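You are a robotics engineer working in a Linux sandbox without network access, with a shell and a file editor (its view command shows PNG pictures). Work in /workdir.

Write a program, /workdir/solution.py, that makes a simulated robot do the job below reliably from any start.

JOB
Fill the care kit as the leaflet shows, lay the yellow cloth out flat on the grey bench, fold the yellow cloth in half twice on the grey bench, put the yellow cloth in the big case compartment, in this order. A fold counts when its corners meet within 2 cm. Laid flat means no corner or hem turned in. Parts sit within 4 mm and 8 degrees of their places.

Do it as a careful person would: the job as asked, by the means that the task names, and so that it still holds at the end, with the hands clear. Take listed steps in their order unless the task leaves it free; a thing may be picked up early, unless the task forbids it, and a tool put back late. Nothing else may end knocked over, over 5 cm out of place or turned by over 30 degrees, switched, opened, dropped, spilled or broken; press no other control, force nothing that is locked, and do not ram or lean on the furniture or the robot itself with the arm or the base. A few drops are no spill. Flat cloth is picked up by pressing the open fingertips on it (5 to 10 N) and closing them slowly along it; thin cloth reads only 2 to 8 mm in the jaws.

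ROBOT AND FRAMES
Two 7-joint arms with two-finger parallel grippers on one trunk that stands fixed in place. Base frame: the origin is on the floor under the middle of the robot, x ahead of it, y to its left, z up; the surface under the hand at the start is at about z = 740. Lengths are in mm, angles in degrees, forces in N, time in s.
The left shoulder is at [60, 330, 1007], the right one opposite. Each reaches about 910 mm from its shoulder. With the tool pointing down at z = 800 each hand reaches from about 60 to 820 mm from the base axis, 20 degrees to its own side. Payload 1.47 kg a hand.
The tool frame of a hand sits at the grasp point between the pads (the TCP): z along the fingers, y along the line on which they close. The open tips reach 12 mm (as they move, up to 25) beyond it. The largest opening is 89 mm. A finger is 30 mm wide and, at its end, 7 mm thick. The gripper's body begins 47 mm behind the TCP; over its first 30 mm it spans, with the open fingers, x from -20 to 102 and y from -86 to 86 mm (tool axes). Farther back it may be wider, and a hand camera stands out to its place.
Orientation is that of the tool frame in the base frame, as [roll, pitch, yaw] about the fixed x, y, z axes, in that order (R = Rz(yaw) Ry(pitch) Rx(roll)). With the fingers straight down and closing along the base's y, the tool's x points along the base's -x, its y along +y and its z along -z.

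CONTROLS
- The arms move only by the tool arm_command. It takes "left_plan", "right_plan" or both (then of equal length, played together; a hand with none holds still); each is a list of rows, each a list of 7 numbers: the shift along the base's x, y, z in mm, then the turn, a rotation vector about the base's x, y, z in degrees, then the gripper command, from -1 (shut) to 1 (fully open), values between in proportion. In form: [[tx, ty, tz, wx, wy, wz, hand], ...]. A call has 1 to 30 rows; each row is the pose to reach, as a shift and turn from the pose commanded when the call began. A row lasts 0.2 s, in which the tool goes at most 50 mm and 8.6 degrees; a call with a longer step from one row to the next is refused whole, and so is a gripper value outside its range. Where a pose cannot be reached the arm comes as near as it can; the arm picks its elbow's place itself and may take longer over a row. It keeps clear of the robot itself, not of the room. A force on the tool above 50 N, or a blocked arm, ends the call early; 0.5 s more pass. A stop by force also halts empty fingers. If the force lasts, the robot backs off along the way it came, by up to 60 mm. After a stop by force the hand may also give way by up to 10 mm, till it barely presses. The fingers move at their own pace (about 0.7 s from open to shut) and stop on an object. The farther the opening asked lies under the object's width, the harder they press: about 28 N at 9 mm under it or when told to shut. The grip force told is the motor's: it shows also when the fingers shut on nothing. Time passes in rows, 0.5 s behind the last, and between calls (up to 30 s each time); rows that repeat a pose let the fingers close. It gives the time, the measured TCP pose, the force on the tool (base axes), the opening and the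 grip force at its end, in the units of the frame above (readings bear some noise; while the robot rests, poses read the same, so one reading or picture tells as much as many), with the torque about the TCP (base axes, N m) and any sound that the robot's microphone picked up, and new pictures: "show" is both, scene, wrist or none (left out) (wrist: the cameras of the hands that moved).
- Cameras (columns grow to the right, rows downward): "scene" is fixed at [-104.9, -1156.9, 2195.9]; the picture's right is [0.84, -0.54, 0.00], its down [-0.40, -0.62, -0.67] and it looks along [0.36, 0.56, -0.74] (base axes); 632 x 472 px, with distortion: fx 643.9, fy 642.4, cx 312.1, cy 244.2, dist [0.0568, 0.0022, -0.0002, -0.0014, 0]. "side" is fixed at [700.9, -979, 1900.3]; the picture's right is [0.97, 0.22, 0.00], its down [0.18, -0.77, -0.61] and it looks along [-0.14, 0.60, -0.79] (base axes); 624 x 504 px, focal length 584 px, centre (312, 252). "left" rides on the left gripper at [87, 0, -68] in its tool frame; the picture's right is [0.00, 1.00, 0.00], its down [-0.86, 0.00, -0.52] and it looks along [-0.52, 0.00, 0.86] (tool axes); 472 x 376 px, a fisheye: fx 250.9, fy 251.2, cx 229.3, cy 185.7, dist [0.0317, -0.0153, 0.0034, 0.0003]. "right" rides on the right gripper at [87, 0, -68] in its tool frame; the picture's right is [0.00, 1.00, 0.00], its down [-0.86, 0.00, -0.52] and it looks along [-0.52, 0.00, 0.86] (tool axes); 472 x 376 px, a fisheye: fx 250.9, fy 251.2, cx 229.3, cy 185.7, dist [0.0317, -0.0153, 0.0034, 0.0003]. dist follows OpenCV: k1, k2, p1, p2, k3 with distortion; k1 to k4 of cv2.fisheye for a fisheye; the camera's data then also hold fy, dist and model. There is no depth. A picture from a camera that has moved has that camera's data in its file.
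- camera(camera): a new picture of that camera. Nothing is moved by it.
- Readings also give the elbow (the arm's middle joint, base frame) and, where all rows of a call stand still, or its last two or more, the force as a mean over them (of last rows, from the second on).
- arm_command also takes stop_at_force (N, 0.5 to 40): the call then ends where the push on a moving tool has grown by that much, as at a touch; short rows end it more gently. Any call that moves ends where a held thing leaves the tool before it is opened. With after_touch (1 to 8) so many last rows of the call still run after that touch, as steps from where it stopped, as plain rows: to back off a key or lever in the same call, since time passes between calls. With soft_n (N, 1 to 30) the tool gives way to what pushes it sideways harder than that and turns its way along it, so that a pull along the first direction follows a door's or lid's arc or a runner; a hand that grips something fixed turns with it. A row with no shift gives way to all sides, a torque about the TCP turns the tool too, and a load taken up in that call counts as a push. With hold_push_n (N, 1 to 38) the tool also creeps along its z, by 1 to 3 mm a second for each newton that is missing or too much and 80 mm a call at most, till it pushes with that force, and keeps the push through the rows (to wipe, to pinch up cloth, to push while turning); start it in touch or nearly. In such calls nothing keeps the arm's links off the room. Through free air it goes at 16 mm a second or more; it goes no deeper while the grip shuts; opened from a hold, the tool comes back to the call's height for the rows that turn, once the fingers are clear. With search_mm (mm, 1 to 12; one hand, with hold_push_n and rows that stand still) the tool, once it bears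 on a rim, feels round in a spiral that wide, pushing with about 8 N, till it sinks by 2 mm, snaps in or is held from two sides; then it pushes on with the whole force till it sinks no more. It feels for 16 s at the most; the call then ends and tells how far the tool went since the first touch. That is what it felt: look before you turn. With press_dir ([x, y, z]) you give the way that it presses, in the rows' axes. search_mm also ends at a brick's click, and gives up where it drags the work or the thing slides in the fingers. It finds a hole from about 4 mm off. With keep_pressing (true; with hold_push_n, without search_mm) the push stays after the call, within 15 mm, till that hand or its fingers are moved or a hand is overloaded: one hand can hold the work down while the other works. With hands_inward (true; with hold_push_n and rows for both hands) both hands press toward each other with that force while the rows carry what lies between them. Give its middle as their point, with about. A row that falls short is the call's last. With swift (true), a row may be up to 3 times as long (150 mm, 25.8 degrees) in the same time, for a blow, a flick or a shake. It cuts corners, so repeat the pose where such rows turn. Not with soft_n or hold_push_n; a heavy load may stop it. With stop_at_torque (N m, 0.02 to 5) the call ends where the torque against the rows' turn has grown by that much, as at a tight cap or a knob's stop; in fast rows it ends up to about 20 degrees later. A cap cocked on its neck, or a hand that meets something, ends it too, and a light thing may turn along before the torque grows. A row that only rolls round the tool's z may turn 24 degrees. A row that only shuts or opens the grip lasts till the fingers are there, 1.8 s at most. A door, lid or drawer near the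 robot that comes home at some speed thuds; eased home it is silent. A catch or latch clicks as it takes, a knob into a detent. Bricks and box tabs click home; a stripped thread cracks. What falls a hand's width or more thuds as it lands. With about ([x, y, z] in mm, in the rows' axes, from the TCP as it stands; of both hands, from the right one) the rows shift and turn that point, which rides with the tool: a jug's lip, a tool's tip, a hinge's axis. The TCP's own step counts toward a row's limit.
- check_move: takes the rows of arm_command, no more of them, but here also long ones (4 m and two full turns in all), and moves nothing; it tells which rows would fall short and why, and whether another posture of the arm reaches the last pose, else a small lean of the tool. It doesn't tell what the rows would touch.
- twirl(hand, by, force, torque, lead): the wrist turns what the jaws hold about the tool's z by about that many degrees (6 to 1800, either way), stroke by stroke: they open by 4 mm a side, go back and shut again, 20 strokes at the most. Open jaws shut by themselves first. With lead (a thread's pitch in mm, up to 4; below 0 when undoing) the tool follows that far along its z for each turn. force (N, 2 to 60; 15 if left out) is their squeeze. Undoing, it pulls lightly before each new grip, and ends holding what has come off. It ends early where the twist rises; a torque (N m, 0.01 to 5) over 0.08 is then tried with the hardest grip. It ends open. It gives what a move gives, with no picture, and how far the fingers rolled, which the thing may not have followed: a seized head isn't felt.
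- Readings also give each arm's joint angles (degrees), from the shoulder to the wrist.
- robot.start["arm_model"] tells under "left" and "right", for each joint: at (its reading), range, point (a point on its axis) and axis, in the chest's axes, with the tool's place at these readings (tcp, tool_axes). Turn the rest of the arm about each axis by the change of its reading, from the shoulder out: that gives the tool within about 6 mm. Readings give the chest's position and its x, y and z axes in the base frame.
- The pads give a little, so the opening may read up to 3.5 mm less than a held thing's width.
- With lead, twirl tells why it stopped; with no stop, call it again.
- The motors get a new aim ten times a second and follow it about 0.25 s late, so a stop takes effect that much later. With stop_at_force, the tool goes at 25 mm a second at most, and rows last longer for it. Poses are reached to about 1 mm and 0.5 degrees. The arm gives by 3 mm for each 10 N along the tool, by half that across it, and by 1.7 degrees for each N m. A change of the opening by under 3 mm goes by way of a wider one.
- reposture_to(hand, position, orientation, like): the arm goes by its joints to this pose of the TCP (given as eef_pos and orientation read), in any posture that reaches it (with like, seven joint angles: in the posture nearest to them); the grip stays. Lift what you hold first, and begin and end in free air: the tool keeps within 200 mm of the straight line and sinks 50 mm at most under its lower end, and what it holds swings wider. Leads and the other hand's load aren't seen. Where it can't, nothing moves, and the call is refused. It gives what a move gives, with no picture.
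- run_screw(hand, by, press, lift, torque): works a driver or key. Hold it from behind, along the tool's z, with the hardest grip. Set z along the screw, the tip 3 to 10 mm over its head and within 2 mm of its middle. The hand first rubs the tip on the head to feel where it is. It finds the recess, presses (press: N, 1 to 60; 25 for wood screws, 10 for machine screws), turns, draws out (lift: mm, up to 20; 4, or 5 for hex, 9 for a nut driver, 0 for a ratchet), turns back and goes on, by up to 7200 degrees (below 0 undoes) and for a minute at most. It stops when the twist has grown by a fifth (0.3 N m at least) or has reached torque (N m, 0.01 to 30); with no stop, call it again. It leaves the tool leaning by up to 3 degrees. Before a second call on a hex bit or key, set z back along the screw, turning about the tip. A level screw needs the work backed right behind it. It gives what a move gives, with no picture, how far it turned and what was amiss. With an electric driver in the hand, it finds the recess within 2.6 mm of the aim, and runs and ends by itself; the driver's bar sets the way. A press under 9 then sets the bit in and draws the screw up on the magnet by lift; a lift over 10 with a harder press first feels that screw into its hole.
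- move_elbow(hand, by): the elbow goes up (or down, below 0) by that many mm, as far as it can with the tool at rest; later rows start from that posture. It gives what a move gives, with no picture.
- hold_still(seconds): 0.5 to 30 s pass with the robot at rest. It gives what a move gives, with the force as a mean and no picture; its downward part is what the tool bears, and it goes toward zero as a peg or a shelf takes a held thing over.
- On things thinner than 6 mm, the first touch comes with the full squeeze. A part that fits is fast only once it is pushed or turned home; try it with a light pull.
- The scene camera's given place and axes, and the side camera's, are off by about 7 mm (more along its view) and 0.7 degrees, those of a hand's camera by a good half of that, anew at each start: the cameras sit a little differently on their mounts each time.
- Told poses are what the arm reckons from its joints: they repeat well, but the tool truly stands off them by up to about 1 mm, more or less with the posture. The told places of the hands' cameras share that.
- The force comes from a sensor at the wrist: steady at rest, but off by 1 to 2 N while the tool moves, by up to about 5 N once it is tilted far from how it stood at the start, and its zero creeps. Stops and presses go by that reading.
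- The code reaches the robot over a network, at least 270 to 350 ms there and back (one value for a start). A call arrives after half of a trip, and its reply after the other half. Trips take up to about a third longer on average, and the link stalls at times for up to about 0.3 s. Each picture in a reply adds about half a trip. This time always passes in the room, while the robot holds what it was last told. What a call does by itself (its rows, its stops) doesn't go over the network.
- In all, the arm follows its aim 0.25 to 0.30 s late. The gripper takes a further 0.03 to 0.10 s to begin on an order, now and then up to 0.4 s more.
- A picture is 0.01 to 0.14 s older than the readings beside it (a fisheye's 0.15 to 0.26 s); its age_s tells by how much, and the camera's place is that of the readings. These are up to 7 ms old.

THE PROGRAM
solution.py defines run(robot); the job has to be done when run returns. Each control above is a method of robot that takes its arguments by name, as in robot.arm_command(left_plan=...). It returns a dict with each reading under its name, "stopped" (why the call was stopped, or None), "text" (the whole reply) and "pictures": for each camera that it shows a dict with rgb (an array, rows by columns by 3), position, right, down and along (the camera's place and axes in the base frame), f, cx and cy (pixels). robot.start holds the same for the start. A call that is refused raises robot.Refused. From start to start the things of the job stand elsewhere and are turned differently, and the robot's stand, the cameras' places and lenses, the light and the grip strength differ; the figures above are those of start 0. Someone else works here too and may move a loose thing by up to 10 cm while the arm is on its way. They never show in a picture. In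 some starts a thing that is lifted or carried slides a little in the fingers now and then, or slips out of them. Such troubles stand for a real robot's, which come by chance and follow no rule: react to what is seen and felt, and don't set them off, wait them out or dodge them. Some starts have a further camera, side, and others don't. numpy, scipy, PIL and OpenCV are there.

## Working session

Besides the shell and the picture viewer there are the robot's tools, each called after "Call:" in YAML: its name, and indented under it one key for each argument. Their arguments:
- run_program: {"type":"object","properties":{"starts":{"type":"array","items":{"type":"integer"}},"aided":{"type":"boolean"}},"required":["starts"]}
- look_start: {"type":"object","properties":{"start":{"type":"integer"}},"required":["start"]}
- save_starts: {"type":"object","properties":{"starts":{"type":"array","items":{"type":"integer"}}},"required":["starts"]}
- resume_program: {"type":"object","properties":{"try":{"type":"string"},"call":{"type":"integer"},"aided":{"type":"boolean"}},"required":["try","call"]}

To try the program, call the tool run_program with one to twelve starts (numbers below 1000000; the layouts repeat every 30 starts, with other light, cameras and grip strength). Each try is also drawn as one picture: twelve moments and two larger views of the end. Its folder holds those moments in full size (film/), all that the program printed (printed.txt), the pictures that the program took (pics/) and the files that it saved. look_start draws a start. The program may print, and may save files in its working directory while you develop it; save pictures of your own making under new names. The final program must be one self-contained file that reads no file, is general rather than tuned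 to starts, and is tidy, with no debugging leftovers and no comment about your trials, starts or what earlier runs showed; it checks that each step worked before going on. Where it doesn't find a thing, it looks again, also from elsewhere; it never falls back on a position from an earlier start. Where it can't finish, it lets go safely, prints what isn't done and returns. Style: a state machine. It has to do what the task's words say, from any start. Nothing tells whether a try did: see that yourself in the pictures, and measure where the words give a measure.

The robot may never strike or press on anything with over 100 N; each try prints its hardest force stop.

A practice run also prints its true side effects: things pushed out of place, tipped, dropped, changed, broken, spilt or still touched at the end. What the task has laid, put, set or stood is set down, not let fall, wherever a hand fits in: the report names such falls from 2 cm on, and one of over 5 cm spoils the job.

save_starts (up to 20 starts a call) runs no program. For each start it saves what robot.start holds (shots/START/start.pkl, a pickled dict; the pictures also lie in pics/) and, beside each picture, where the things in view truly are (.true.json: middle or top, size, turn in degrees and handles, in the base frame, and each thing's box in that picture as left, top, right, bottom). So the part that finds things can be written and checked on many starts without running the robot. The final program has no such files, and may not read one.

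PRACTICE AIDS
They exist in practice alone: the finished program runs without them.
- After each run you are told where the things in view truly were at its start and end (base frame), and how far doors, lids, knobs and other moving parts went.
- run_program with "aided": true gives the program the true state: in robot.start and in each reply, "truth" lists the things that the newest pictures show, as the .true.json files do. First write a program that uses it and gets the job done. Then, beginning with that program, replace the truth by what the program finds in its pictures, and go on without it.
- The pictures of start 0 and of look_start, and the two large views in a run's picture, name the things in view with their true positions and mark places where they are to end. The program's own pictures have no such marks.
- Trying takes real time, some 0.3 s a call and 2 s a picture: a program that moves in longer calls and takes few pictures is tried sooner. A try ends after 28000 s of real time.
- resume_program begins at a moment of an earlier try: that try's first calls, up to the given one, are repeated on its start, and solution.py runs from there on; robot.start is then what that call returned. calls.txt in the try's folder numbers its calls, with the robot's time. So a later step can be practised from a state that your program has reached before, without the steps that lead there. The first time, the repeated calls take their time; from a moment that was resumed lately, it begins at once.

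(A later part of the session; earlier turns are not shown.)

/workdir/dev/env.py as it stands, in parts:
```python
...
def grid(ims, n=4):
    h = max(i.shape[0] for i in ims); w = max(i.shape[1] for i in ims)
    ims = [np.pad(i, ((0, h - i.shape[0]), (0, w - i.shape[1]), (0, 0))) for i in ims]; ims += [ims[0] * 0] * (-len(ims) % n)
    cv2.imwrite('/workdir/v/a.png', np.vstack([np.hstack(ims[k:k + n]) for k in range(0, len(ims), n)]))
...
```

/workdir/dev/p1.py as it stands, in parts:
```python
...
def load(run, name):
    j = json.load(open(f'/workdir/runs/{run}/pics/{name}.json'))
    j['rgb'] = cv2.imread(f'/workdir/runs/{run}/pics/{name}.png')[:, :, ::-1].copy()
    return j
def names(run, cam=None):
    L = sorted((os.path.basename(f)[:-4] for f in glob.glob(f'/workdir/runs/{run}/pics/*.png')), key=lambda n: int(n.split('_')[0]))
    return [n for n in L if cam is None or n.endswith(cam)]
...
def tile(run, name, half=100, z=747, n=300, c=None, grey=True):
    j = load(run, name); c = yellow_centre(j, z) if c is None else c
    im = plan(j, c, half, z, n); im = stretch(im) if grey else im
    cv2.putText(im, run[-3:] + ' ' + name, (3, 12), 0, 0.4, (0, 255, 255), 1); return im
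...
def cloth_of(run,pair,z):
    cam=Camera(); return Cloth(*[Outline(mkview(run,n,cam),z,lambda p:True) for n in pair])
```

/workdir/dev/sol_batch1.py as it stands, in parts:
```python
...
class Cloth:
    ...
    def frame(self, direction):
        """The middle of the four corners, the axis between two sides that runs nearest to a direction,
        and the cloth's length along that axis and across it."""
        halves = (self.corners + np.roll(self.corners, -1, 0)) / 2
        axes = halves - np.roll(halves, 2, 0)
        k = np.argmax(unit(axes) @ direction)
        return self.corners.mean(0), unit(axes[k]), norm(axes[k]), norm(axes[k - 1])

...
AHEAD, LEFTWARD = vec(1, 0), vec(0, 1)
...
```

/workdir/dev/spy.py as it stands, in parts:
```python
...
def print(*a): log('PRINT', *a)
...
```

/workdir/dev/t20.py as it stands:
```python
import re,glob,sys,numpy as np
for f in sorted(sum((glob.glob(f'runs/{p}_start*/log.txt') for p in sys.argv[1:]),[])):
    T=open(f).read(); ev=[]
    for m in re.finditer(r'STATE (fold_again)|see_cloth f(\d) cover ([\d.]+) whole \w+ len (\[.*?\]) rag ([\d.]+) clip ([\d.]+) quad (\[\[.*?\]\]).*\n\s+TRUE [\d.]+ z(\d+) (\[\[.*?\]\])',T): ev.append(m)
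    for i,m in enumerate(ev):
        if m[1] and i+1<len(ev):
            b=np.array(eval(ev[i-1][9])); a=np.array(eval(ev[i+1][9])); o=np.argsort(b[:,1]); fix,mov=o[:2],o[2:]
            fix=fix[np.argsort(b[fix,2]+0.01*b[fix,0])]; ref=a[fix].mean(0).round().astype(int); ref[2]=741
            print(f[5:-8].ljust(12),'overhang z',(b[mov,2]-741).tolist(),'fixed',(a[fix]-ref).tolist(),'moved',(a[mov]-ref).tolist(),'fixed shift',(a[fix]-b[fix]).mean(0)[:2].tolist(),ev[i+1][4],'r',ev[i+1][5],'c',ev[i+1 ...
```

View /workdir/v/a.png

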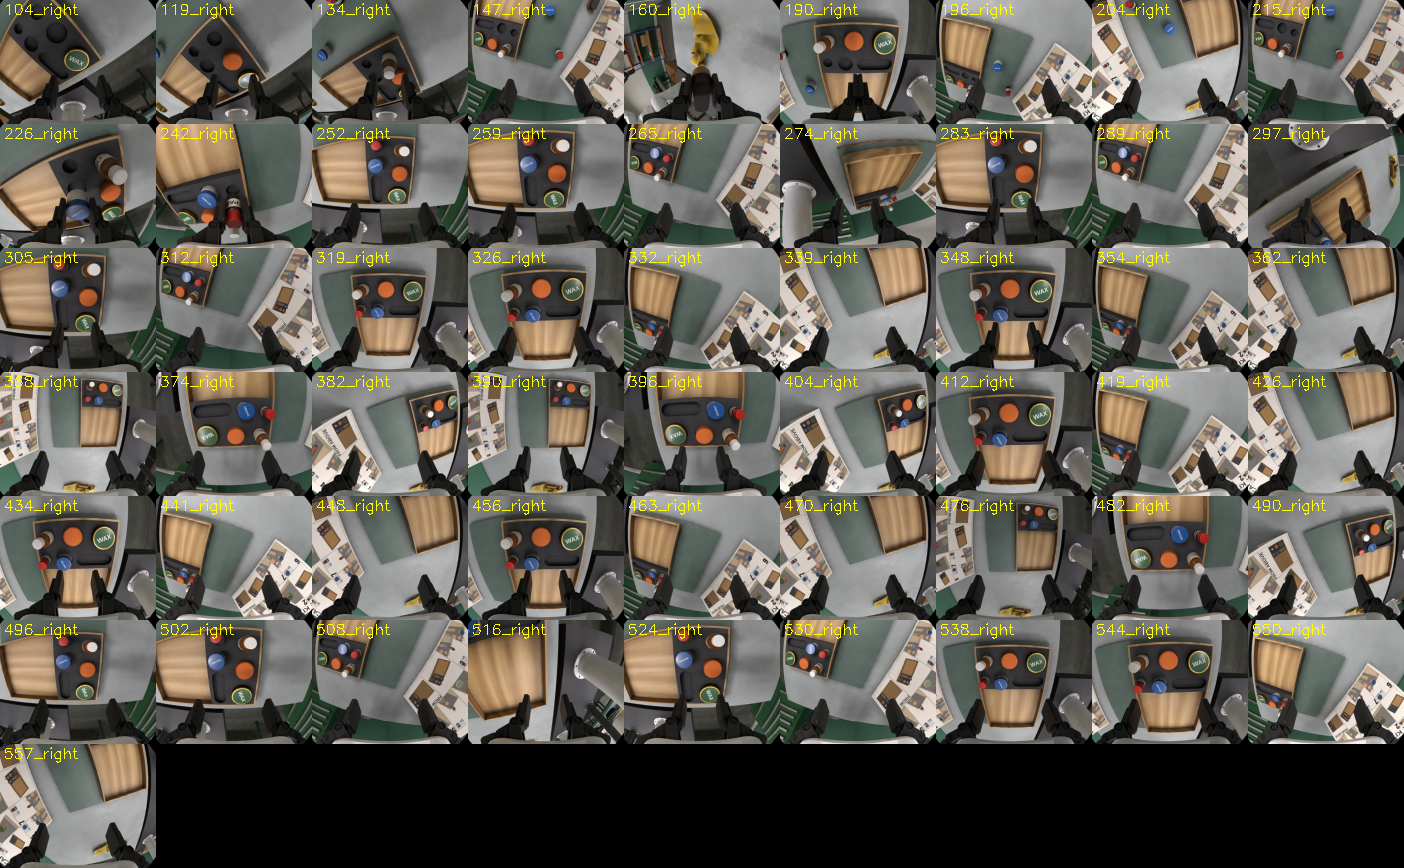

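```bash
cd /workdir; python - <<'EOF'
import cv2, numpy as np, glob
r='/workdir/runs/055_start128/'
ims=[cv2.imread(r+'film/'+n) for n in ('08_806s.png','09_945s.png','10_1166s.png','11_1316s.png')]
print([i.shape for i in ims])
cv2.imwrite('v/a.png',np.vstack([np.hstack(ims[:2]),np.hstack(ims[2:])]))
EOF
sed -n 300,345p runs/055_start128/calls.txt | tr '\n' ';'; grep -h "seek" runs/050_start6*/log.txt | head -8; cat dev/log.py | head -60
```

```text
[(400, 640, 3), (400, 640, 3), (400, 640, 3), (400, 640, 3)]
300 737.4 s arm_command;301 742.5 s arm_command;302 744.0 s arm_command;303 746.0 s arm_command;304 749.0 s arm_command;305 754.7 s arm_command;306 758.8 s arm_command;307 759.2 s camera;308 761.6 s arm_command;309 762.0 s camera;310 763.9 s arm_command;311 766.6 s arm_command;312 768.0 s arm_command;313 769.4 s arm_command;314 773.0 s arm_command;315 774.3 s arm_command;316 780.3 s arm_command;317 781.4 s arm_command;318 783.3 s arm_command;319 785.8 s arm_command;320 790.1 s arm_command;321 791.8 s arm_command;322 793.1 s arm_command;323 795.7 s arm_command;324 799.4 s arm_command;325 799.8 s camera;326 802.6 s arm_command;327 803.0 s camera;328 806.4 s arm_command;329 806.7 s camera;330 809.3 s arm_command;331 809.7 s camera;332 816.3 s arm_command;333 820.9 s arm_command;334 822.2 s arm_command;335 823.7 s arm_command;336 832.2 s arm_command;337 833.5 s arm_command;338 835.6 s arm_command;339 838.7 s arm_command;340 840.4 s arm_command;341 846.1 s arm_command;342 850.6 s arm_command;343 851.0 s camera;344 853.9 s arm_command;345 854.2 s camera;
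IDS={0: [390.2, 37.1, 1080.1], 1: [446.7, 120.7, 1045.0], 2: [458.3, 64.5, 1003.2], 3: [436.1, 154.7, 1043.3], 4: [375.2, 111.3, 1082.3], 5: [443.9, 130.0, 1006.1], 6: [385.0, 71.3, 1082.6], 7: [427.5, 177.1, 1065.0], 8: [465.5, 258.7, 1006.6], 9: [376.8, 105.6, 1073.5], 10: [409.2, 216.1, 1054.6], 11: [409.6, 215.2, 1024.5], 12: [413.9, 205.7, 1073.8], 13: [453.0, 95.2, 1008.0], 14: [381.1, 91.6, 1056.9], 15: [445.9, 123.8, 1014.9], 16: [388.1, 52.9, 1072.0], 17: [447.7, 117.7, 1051.4], 18: [422.3, 190.7, 1086.5], 19: [415.1, 205.7, 1058.5], 20: [479.5, 235.7, 1010.5], 21: [437.2, 151.9, 1048.4], 22: [362.3, 147.7, 1094.4], 23: [375.9, 107.7, 1091.6], 24: [469.9, 138.4, 1002.6], 25: [416.9, 200.3, 1069.5], 26: [429.4, 174.6, 1070.9], 27: [390.4, 31.1, 1095.3], 28: [365.9, 139.4, 1097.1], 29: [451.9, 99.5, 1050.6]}

import pickle, builtins, time
def which(robot): return min(IDS,key=lambda i: np.linalg.norm(np.subtract(IDS[i],robot.start['left_eef_pos'])))
LOG = open('log.txt', 'w'); TRUTH = {}; SHOTS = []
def log(*a): builtins.print(*a, file=LOG, flush=True)
def note(rep):
    for t in rep.get('truth') or []: TRUTH[t['name']] = t
    for name, p in (rep.get('pictures') or {}).items():
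        SHOTS.append(dict(name=name, pic=p, truth=rep.get('truth'), readings={k: v for k, v in (rep if 'left_eef_pos' in rep else LAST[0]).items() if k not in ('pictures', 'truth')}))
LAST = [None]; LIMIT = [1e9]
class Spy:
    def __init__(s, robot):
        s._r = robot; s.start = robot.start; s.Refused = robot.Refused; s.n = 0; LAST[0] = robot.start; note(robot.start)
    def __getattr__(s, name):
        def f(**k):
            t = time.time(); s.n += 1
            try: rep = getattr(s._r, name)(**k)
            except s.Refused as e:
                log('  #', s.n, name, 'REFUSED', e); raise
            note(rep)
            if (rep.get('clock') or 0) > LIMIT[0]: raise TimeoutError('dev limit')
            hs = [h for h in HANDS if h + '_plan' in k or k.get('hand') == h]
            if 'left_eef_pos' in rep: LAST[0] = rep
            extra = [l for l in rep['text'].split('\n') if 'reach' in l or 'sound' in l or 'heard' in l or 'short' in l]
            log(f"  #{s.n} [{rep.get('clock')} r{time.time()-t:.0f}] {name[:7]}", k.get('camera', ''), f'shot{len(SHOTS)-1}' if rep.get('pictures') else '', *[f"{h[0].upper()} {rep[h+'_eef_pos']} y{yaw_and_lean(Rotation.from_euler('xyz', rep[h+'_orientation'], degrees=True).as_matrix())[0]:.0f} j7 {rep[h+'_joint angles'][6]:.0f} w{rep[h+'_width']} F{rep[h+'_force']}" for h in hs if h + '_eef_pos' in rep], (rep['stopped'] or '')[:75], *extra)
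            return rep
        return f
def dump(): pickle.dump(SHOTS, open('shots.pkl', 'wb'))
def ticket(name):
    import os
    for n in range(100):
        try: os.mkdir(f'/tmp/ticket_{name}_{n}'); return n
        except FileExistsError: pass
```

View /workdir/v/a.png

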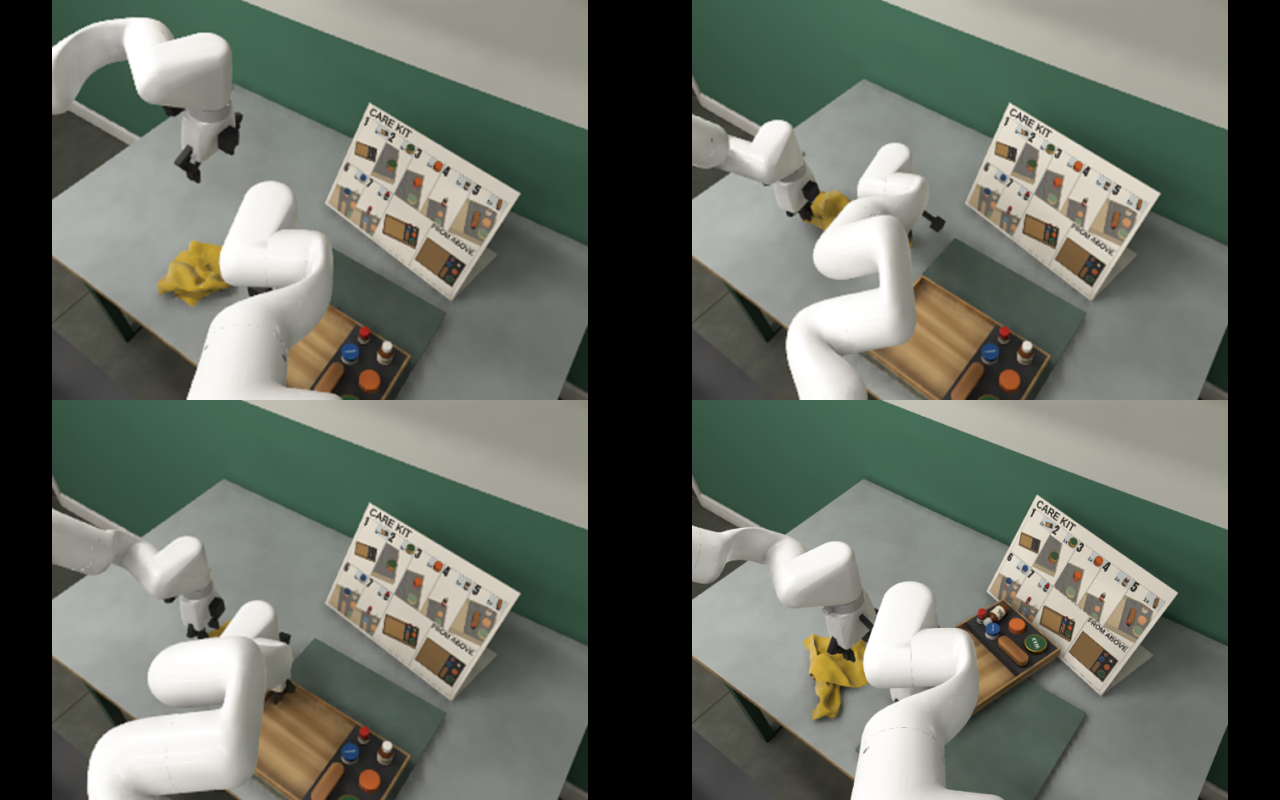

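```bash
cd /workdir; export OMP_NUM_THREADS=1; python dev/t20.py 050 051 | cut -c1-190; cat dev/spy.py | cut -c1-260 | head -50; sed -n 14,75p src/e_grips.py; grep -n -A42 "^class Ground" src/d_things.py
```

```text
050_start61  overhang z [-9, -12] fixed [[0, -2, 0], [0, 1, 1]] moved [[-2, 4, 2], [-4, 3, 3]] fixed shift [-1.0, 7.0] [153, 152, 157, 150] r 3.3 c 3.9
050_start64  overhang z [-14, -10] fixed [[0, 2, 1], [1, -2, 0]] moved [[-6, 4, 3], [-1, -1, 2]] fixed shift [1.0, 6.5] [156, 152, 158, 151] r 3.6 c 3.8
050_start66  overhang z [-17, -13] fixed [[-15, -2, 0], [15, 3, 0]] moved [[-12, 8, 17], [-20, -1, 2]] fixed shift [-3.0, 6.0] [156, 154, 157, 152] r 3.8 c 9.0
050_start67  overhang z [-12, -14] fixed [[0, 1, 0], [0, 0, 1]] moved [[4, -6, 4], [23, 0, 3]] fixed shift [0.0, 2.5] [153, 150, 160, 146] r 5.1 c 11.7
050_start71  overhang z [-11, -13] fixed [[-16, 3, 0], [15, -2, 4]] moved [[-24, 11, 2], [-17, -3, 2]] fixed shift [3.5, 3.5] [153, 155, 152, 154] r 3.8 c 6.1
050_start72  overhang z [-8, -14] fixed [[0, 4, 0], [-1, -5, 0]] moved [[5, 2, 2], [-3, 3, 3]] fixed shift [0.5, 4.5] [156, 153, 158, 154] r 3.3 c 4.2
050_start75  overhang z [-7, -13] fixed [[1, 2, 0], [-1, -2, 0]] moved [[10, -10, 1], [2, -10, 1]] fixed shift [-2.0, 4.0] [154, 152, 158, 150] r 3.3 c 14.0
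050_start76  overhang z [-10, -18] fixed [[0, 2, 0], [0, -2, 1]] moved [[5, -4, 2], [0, -3, 3]] fixed shift [1.0, 9.0] [154, 154, 160, 150] r 3.9 c 7.5
050_start79  overhang z [-9, -16] fixed [[0, -2, 1], [1, 2, 0]] moved [[2, 1, 2], [-3, 0, 3]] fixed shift [-5.5, 11.5] [154, 154, 158, 150] r 3.1 c 5.6
050_start80  overhang z [-7, -18] fixed [[0, 5, 0], [0, -5, 0]] moved [[18, -12, 2], [4, -14, 1]] fixed shift [-0.5, 3.0] [152, 154, 158, 153] r 3.2 c 13.7
051_start101 overhang z [-10, -12] fixed [[0, -1, 0], [0, 2, 1]] moved [[-5, 9, 3], [0, -1, 2]] fixed shift [-4.5, 9.0] [154, 150, 155, 153] r 3.7 c 3.2
051_start105 overhang z [-9, -10] fixed [[1, -1, 0], [-1, 1, 0]] moved [[12, -8, 3], [3, -5, 2]] fixed shift [-1.5, 1.5] [152, 150, 159, 147] r 4.5 c 12.9
051_start110 overhang z [-10, -16] fixed [[0, -4, 0], [1, 5, 0]] moved [[6, -5, 2], [-2, -5, 1]] fixed shift [2.0, 5.0] [155, 152, 159, 152] r 2.9 c 10.9
051_start112 overhang z [-9, -15] fixed [[-1, -3, 0], [1, 4, -1]] moved [[6, -9, 1], [-3, -11, 2]] fixed shift [-1.0, 7.0] [154, 159, 159, 149] r 3.7 c 20.6
051_start112 overhang z [-16, -12] fixed [[1, 1, 0], [-2, -1, 1]] moved [[-2, 3, 2], [-3, 0, 1]] fixed shift [-1.0, 3.5] [155, 153, 157, 154] r 3.4 c 2.7
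051_start116 overhang z [-9, -19] fixed [[-2, -5, 0], [1, 5, -1]] moved [[15, -8, 1], [0, -13, 0]] fixed shift [0.0, 3.0] [151, 147, 158, 152] r 8.1 c 10.0
051_start92  overhang z [-9, -15] fixed [[0, 2, 0], [-1, -2, 0]] moved [[5, -8, 2], [-3, -7, 2]] fixed shift [-0.5, 7.0] [157, 155, 158, 154] r 3.2 c 14.5
051_start93  overhang z [-11, 12] fixed [[0, -2, 0], [0, 1, 0]] moved [[-2, 10, 7], [9, -1, 1]] fixed shift [-11.0, 9.5] [154, 149, 155, 152] r 2.7 c 3.9
import functools, traceback
_run = run; _print = print
def print(*a): log('PRINT', *a)
def _spy(cls, name, after=None):
    f = getattr(cls, name)
    @functools.wraps(f)
    def g(self, *a, **k):
        t = time.process_time()
        if not a and not k: log('STATE', name)
        r = f(self, *a, **k)
        if after: log('   >', name, after(self, r, *a), f'cpu{time.process_time()-t:.1f}')
        return r
    setattr(cls, name, g)
def _pp(p): return f'{p.place.round(1)} t{angle_between(p.axes[:, 2], UP):.0f}'
def _tr(name):
    t = TRUTH.get(name); return f"TRUE {t['centre']} t{t['tilt']}" if t else ''
def _mv(s, r):
    m = s.move
    return m and f'{m.part.name} {getattr(s.carry_on, "__name__", 0)} grip {m.grip.place.round(0)} pitch {angle_between(m.grip.axes[:, 2], -UP):.0f} open {m.opening:.0f} from {_pp(m.start)} {np.round(vec(*yaw_and_lean((m.start @ m.grip).axes)))} to {m.goal.pla
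_AFTER = dict(choose_move=_mv, find_case=lambda s, r: f'{s.case.place.round(1)} {bearing(s.case.axes[:, 0]):.2f} {s.cameras["right"].mount.round(2)} ' + _tr('care kit case'),
    find_parts=lambda s, r: [f'{p.name} {_pp(q)} {_tr(p.name)}' for p, q in s.loose.items()],
    see_load=lambda s, r, v: f'{s.in_hand[1].place.round(1)} planned {s.move.grip.inverse().place.round(1)} {_pp(v.hand_pose @ s.in_hand[1])} {_tr(s.move.part.name)}',
    sits_right=lambda s, r, p, v: f'{p.name} {r} {_pp(s.case @ p.seat())} {_tr(p.name)}')
def _ct(s=None):
    t = TRUTH.get('yellow cloth')
    if not t: return ''
    c = np.array(t['own_corners']); g = ' '.join(f'{i}{j}:{int(norm(c[i] - c[j]))}' for i, j in ((0, 3), (1, 2), (0, 1), (2, 3), (0, 2), (1, 3)) if norm(c[i] - c[j]) < 60)
    return f"TRUE {t['lies_open']} z{t['top_z']:.0f} {c.astype(int).tolist()} GAPS {g}"
def _sc(s, c, *a):
    if not c: return 'NONE ' + _ct()
    return (f'f{s.folds} cover {c.cover:.2f} whole {c.whole} len {c.lengths.round().astype(int).tolist()} rag {c.ragged:.1f} clip {c.clips.max():.1f} quad {c.corners.round().astype(int).tolist()} h {c.heights.round().astype(int).tolist()} tips '
            + ' '.join(f'({t.place[0]:.0f},{t.place[1]:.0f},{t.place[2]:.0f}):{t.merit:.2f}' for t in c.tips[:5]) + '\n        ' + _ct())
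_AFTER.update(check_case=lambda s, r: _sc(s, s.cloth), see_cloth=_sc, measure_bench=lambda s, r: f"front {s.front:.1f} brink {s.brink:.1f} zone {s.zone.round()} case {s.case.place.round(1)} mount {s.cameras['left'].mount.round(3).tolist()}",
              pinch=lambda s, r, spots, *a: [(h, spots[h].place[:2].round().tolist(), s.arms.opening(h)) for h in spots], scoop=lambda s, r, *a: (r.round(1), s.arms.opening('left')))
for _c in ClothStates.__mro__[:-1]:
    for _n, _f in list(vars(_c).items()):
        if callable(_f) and (_n in _AFTER or (_f.__code__.co_argcount == 1 and _n not in ('standing', '__init__', 'fold_x', 'clear_case', 'clear_bench', 'view_case') and (_f.__doc__ or _c is not Worker) and _n not in getattr(_c, '_quiet', ()))): _spy(_c, _n, _
_fit = fit_to_edges
def fit_to_edges(thing, pose, views, *a, **k):
    r = _fit(thing, pose, views, *a, **k)
    if len(views) == 1: log('     fit', getattr(thing, 'name', 'case'), (r[0].place - pose.place).round(1), turn_vector(r[0].axes @ pose.axes.T).round(1), f'share {r[1]:.2f}', f'trust {thing.trust(r[0], views, r[1]):.2f}' if hasattr(thing, 'trust') else '')
    return r
def run(robot):
    try: _run(Spy(robot))
    except Exception: print('CRASH', traceback.format_exc())
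    finally: dump(); log('CPU', time.process_time())
def gap_between(one, one_opening, other, other_opening):
    """How far apart two hands are at these poses."""
    points = other.own(one(np.vstack(hand_points(one_opening))))[:, None]
    low, high = hand_boxes(other_opening).transpose(1, 0, 2)
    return outside_by(np.maximum(low - points, points - high)).min()


class Room:
    """Tells where a hand fits in among the things on the bench, and where its arm reaches."""

    def __init__(self, ground, model):
        self.ground, self.model = ground, model
        self.tight, self.snug, self.wide = (ground.widened(by) for by in (2, 6, 12))

    def cost(self, places, axes, openings, steepest):
        """What speaks against each of many tool poses; infinite where one is impossible."""
        tilt = angle_between(axes[:, :, 2], -UP)
        wrist = places - 247 * axes[:, :, 2] - self.model.shoulder
        twist = abs(wrap(bearing(-axes[:, :, 0].T) - bearing(wrist.T)))
        cost = 2.5 * (tilt / steepest) ** 2 + np.maximum(norm(wrist) - 660, 0) / 30 + np.maximum(70 - twist, 0) / 60
        outward = np.sum(axes[:, :2, 2] * unit(wrist[:, :2]), -1)
        cost += 4 * np.maximum(outward - 0.45, 0)
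        cost[(tilt > steepest + 0.5) | (norm(wrist) > 715) | (outward > 0.72)] = np.inf
        left = np.isfinite(cost)
        fingers, others = (points @ axes[left].transpose(0, 2, 1) + places[left, None] for points in hand_points(*openings))
        on_the_way = others - 45 * axes[left, None, :, 2]
        for ground, points, least, penalty in ((self.tight, fingers, 1.0, np.inf), (self.snug, fingers, 1.0, 1.0),
                                               (self.wide, fingers, 1.0, 0.3), (self.wide, fingers, 3.0, 0.3),
                                               (self.snug, others, 4.0, np.inf), (self.wide, others, 10.0, 0.7),
                                               (self.snug, on_the_way, 4.0, np.inf)):
            cost[left] += np.where(ground.clearance(points).min(1, initial=np.inf) < least, penalty, 0)
        return cost

    def reaches(self, pose):
        """Whether the arm can take that pose, with its links clear of everything."""
        links = self.model.links(*pose)
        return links is not None and self.wide.clearance(links[:, None] + 50 * np.vstack([np.eye(3), -np.eye(3)])).min() > 10


def grips_on(part, side=1):
    """Ways to hold a part across its width, from its top's side (1) or its bottom's (-1):
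    the tool's pose in the part's frame, and what speaks against it."""
    radii, heights = part.profile[1:-1].T
    widest = [z for z in np.arange(heights[0], heights[-1]) if np.interp(z, heights, radii) > part.radius - 1.2]
    tip, grips = tip_reach(2 * part.radius), []
    for pitch, rise, depth, slide in product(range(-90, 91, 15), (4, 14, 19, 28), (1, 8), (0, -22, 22) if part.stretch else (0,)):
        axes = turn([0, pitch, 0]) @ down(0)
        fingertips = vec(slide + depth * axes[0, 2], 0, rise + 15 * abs(axes[0, 2]) - part.half_height)
        grip = Pose(axes=np.diag([1, side, side])) @ Pose(fingertips - tip * axes[:, 2], axes)
        line = grip.own([[slide, 0, z] for z in widest])
        contact = np.sum((abs(line[:, 0]) < 15) & (line[:, 2] < tip) & (line[:, 2] > tip - 35))
        if contact >= 8 and grip.own(part.rims)[:, 2].min() > -41 and (pitch or depth == 1):
            grips.append((grip, max(20 - contact, 0) / 10 + abs(slide) / 30 + (pitch != 0) * (8 - depth) / 14))
    return grips


def end_grips_on(part, rolls):
    """Ways to hold a long part near one end, from the sides that these turns about its length bring up."""
    grips = []
    for roll, askew, pitch, slide in product(rolls, (0, -14, 14), (0, 15, 30), (-END_GRIP, END_GRIP)):
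        axes = turn([roll + askew, 0, 0]) @ turn([0, pitch * np.sign(slide), 0]) @ down(0)
        grips.append((Pose(vec(slide, 0, 0) - 21 * axes[:, 2], axes), pitch / 30 + abs(askew) / 6))
255:class Ground:
256-    """A map of how high things stand on the bench."""
257-    CORNER, CELL = np.array([50.0, -950.0]), 2.0
258-
259-    def __init__(self, heights=None):
260-        self.heights = np.full((550, 900), BENCH_Z, np.float32) if heights is None else heights
261-
262-    def with_block(self, pose, low, high, top):
263-        """Adds a block over a rectangle of a level frame; top gives its height there from its x."""
264-        cells = np.moveaxis(np.indices(self.heights.shape), 0, -1) * self.CELL + self.CORNER
265-        own = (cells - pose.place[:2]) @ pose.axes[:2, :2]
266-        inside = ((own >= low) & (own <= high)).all(-1)
267-        return Ground(np.where(inside, np.maximum(pose.place[2] + top(own[..., 0]), self.heights), self.heights).astype(np.float32))
268-
269-    def with_points(self, points):
270-        heights = self.heights.copy()
271-        cells = np.clip(np.round((points[:, :2] - self.CORNER) / self.CELL).astype(int), 0, np.array(heights.shape) - 1)
272-        np.maximum.at(heights, tuple(cells.T), points[:, 2])
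273-        return Ground(heights)
274-
275-    def widened(self, by):
276-        size = 2 * int(by / self.CELL) + 1
277-        return Ground(cv2.dilate(self.heights, cv2.getStructuringElement(cv2.MORPH_ELLIPSE, (size, size))))
278-
279-    def clearance(self, points):
280-        return points[..., 2] - sample(self.heights, ((points[..., :2] - self.CORNER) / self.CELL)[..., ::-1], BENCH_Z)
281-
282-
283-def furnished(board, case, leaflet):
284-    """The ground with the work board, the case and the leaflet on it."""
285-    ground = Ground().with_block(board, (-185, -185), (185, 185), lambda x: 0)
286-    ground = ground.with_block(case, (-106, -171), (106, 171), lambda x: np.where(abs(x) > 100, 0, Case.FLOOR))
287-    for near, far in ((-171, Case.FOAM_END), (165, 171)):
288-        ground = ground.with_block(case, (-106, near), (106, far), lambda x: 0)
289-    return ground.with_block(leaflet, (-8, -Leaflet.HALF_WIDTH), (Leaflet.DEPTH, Leaflet.HALF_WIDTH),
290-                             lambda x: (x + 8) * Leaflet.HEIGHT / Leaflet.DEPTH)
```

```bash
cd /workdir; export OMP_NUM_THREADS=1; cat > dev/p7.py <<'EOF'
exec(open('/workdir/dev/p1.py').read())
ims=[]
for s in sys.argv[1:]:
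    run=f'055_start{s}'; L=names(run,'left'); keep=[]
    for n in L:
        j=load(run,n)
        if abs(j['position'][2]-1170)<5: keep.append(n)
    keep=keep[2::2]
    ims+=[tile(run,n,half=230,z=742,n=170,grey=False) for n in keep[:-4]]
    ims+=[ims[0]*0]*(-len(ims)%9)
grid(ims,9)
EOF
python dev/p7.py 125 129 130
```

```text
(no output)
```

View /workdir/v/a.png

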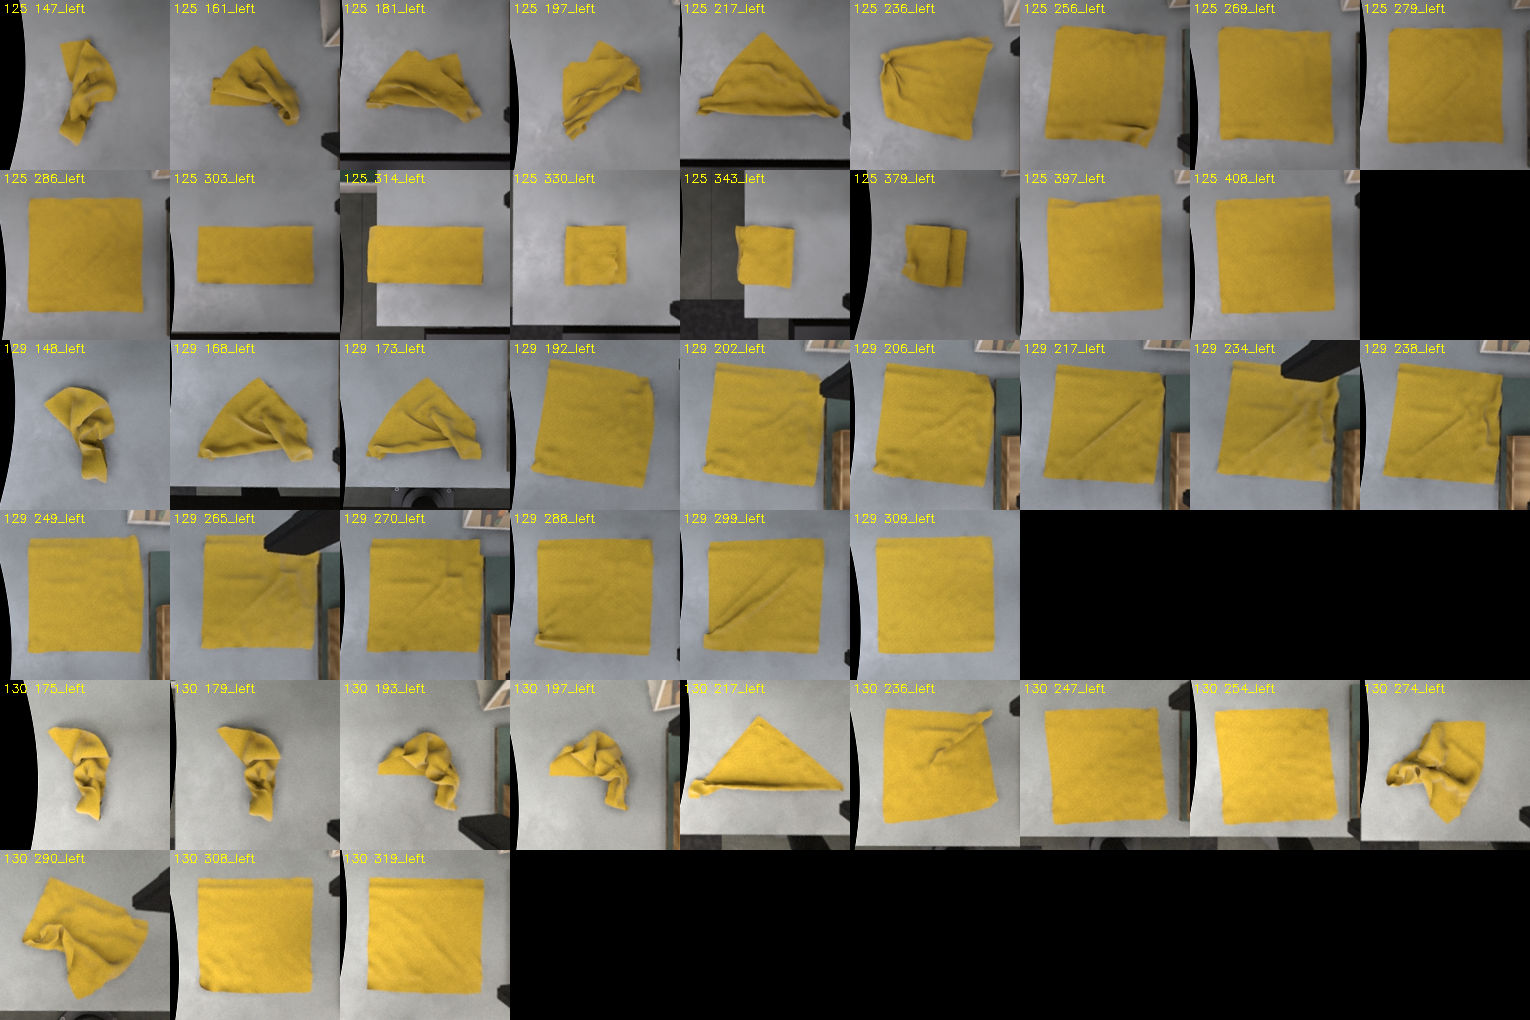

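```bash
cd /workdir; export OMP_NUM_THREADS=1; cat > dev/p8.py <<'EOF'
exec(open('/workdir/dev/p1.py').read())
run='055_start125'; N=[n for n in names(run) if 305<int(n.split('_')[0])<380 and n[-4:] in('left','ight')]; print(N)
R=[n for n in N if n.endswith('right')]; L=[n for n in N if n.endswith('left')]
i=L.index('330_left')
ims=[tile(run,L[i]),cv2.imread(f'/workdir/runs/{run}/pics/{L[i+2]}.png')[0:300,90:390],tile(run,'343_left')]+[tile(run,n,z=762,half=120) for n in R[-2:]]
a=cloth_of(run,L[i-2:i],744); b=cloth_of(run,L[i:i+2],747); m,al,ln,w=a.frame(LEFTWARD); m2,al2,ln2,w2=b.frame(LEFTWARD); print((m2-al2*ln2/2)-(m-al*ln/2), b.lengths,b.clips)
c=cloth_of(run,R[-2:],764); print(c.lengths,c.clips,c.ragged)
for s in (122,127,130):
    r=f'055_start{s}'; ims+=[cv2.resize(cv2.imread(f'/workdir/runs/{r}/pics/{n}.png'),(300,240)) for n in names(r,'right')[12:17]]
grid(ims,5)
EOF
python dev/p8.py; python - <<'EOF'
import re,glob
for f in sorted(glob.glob('/workdir/runs/04[5-9]_*/log.txt')+glob.glob('/workdir/runs/050_*/log.txt')):
    L=open(f).read().split('\n'); out=[]
    for i,l in enumerate(L):
        if 'choose_move round sponge' in l:
            ws=[re.search(r' w([\d.]+)',x) for x in L[i:i+14] if '#' in x]; ws=[float(w[1]) for w in ws if w]
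            pr=[x for x in L[i:i+14] if 'PRINT' in x]
            out.append((re.search(r'from .*? (t\d+)',l)[1],min(ws) if ws else None,*pr))
    if out: print(f[14:-8],out,end='; ')
EOF
```

```text
['312_left', '314_left', '328_left', '330_left', '334_left', '341_left', '343_left', '345_right', '361_right', '363_right', '377_left', '379_left']
[ 3.45 -6.62] [164.31 155.22 159.56 156.97] [3.2  1.51 2.38 3.06]
[167.68 158.05 186.09 166.33] [0.51 0.35 0.53 1.82] 14.38945864817569
048_start32 [('t0', 40.8)]; 048_start33 [('t1', 40.8)]; 048_start35 [('t32', 40.3)]; 048_start36 [('t0', 41.2)]; 048_start38 [('t0', 40.8)]; 048_start40 [('t0', 41.0)]; 048_start43 [('t0', 40.3)]; 048_start44 [('t0', 40.6)]; 048_start47 [('t32', 41.2)]; 048_start48 [('t0', 41.2)]; 048_start53 [('t0', 0.0, 'PRINT seat_part: stopped in row 10 (right hand): the held thing left the tool; the commanded pose is now the measured one'), ('t0', 41.2)]; 048_start58 [('t0', 40.8)]; 050_start60 [('t23', 40.8)]; 050_start61 [('t35', 40.8)]; 050_start64 [('t0', 40.8)]; 050_start66 [('t0', 40.9)]; 050_start67 [('t0', 41.2)]; 050_start69 [('t0', 40.8)]; 050_start71 [('t0', 40.8)]; 050_start72 [('t20', 41.3)]; 050_start75 [('t0', 40.7)]; 050_start76 [('t0', 41.0)]; 050_start79 [('t0', 40.8)]; 050_start80 [('t0', 41.1)]; 
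```

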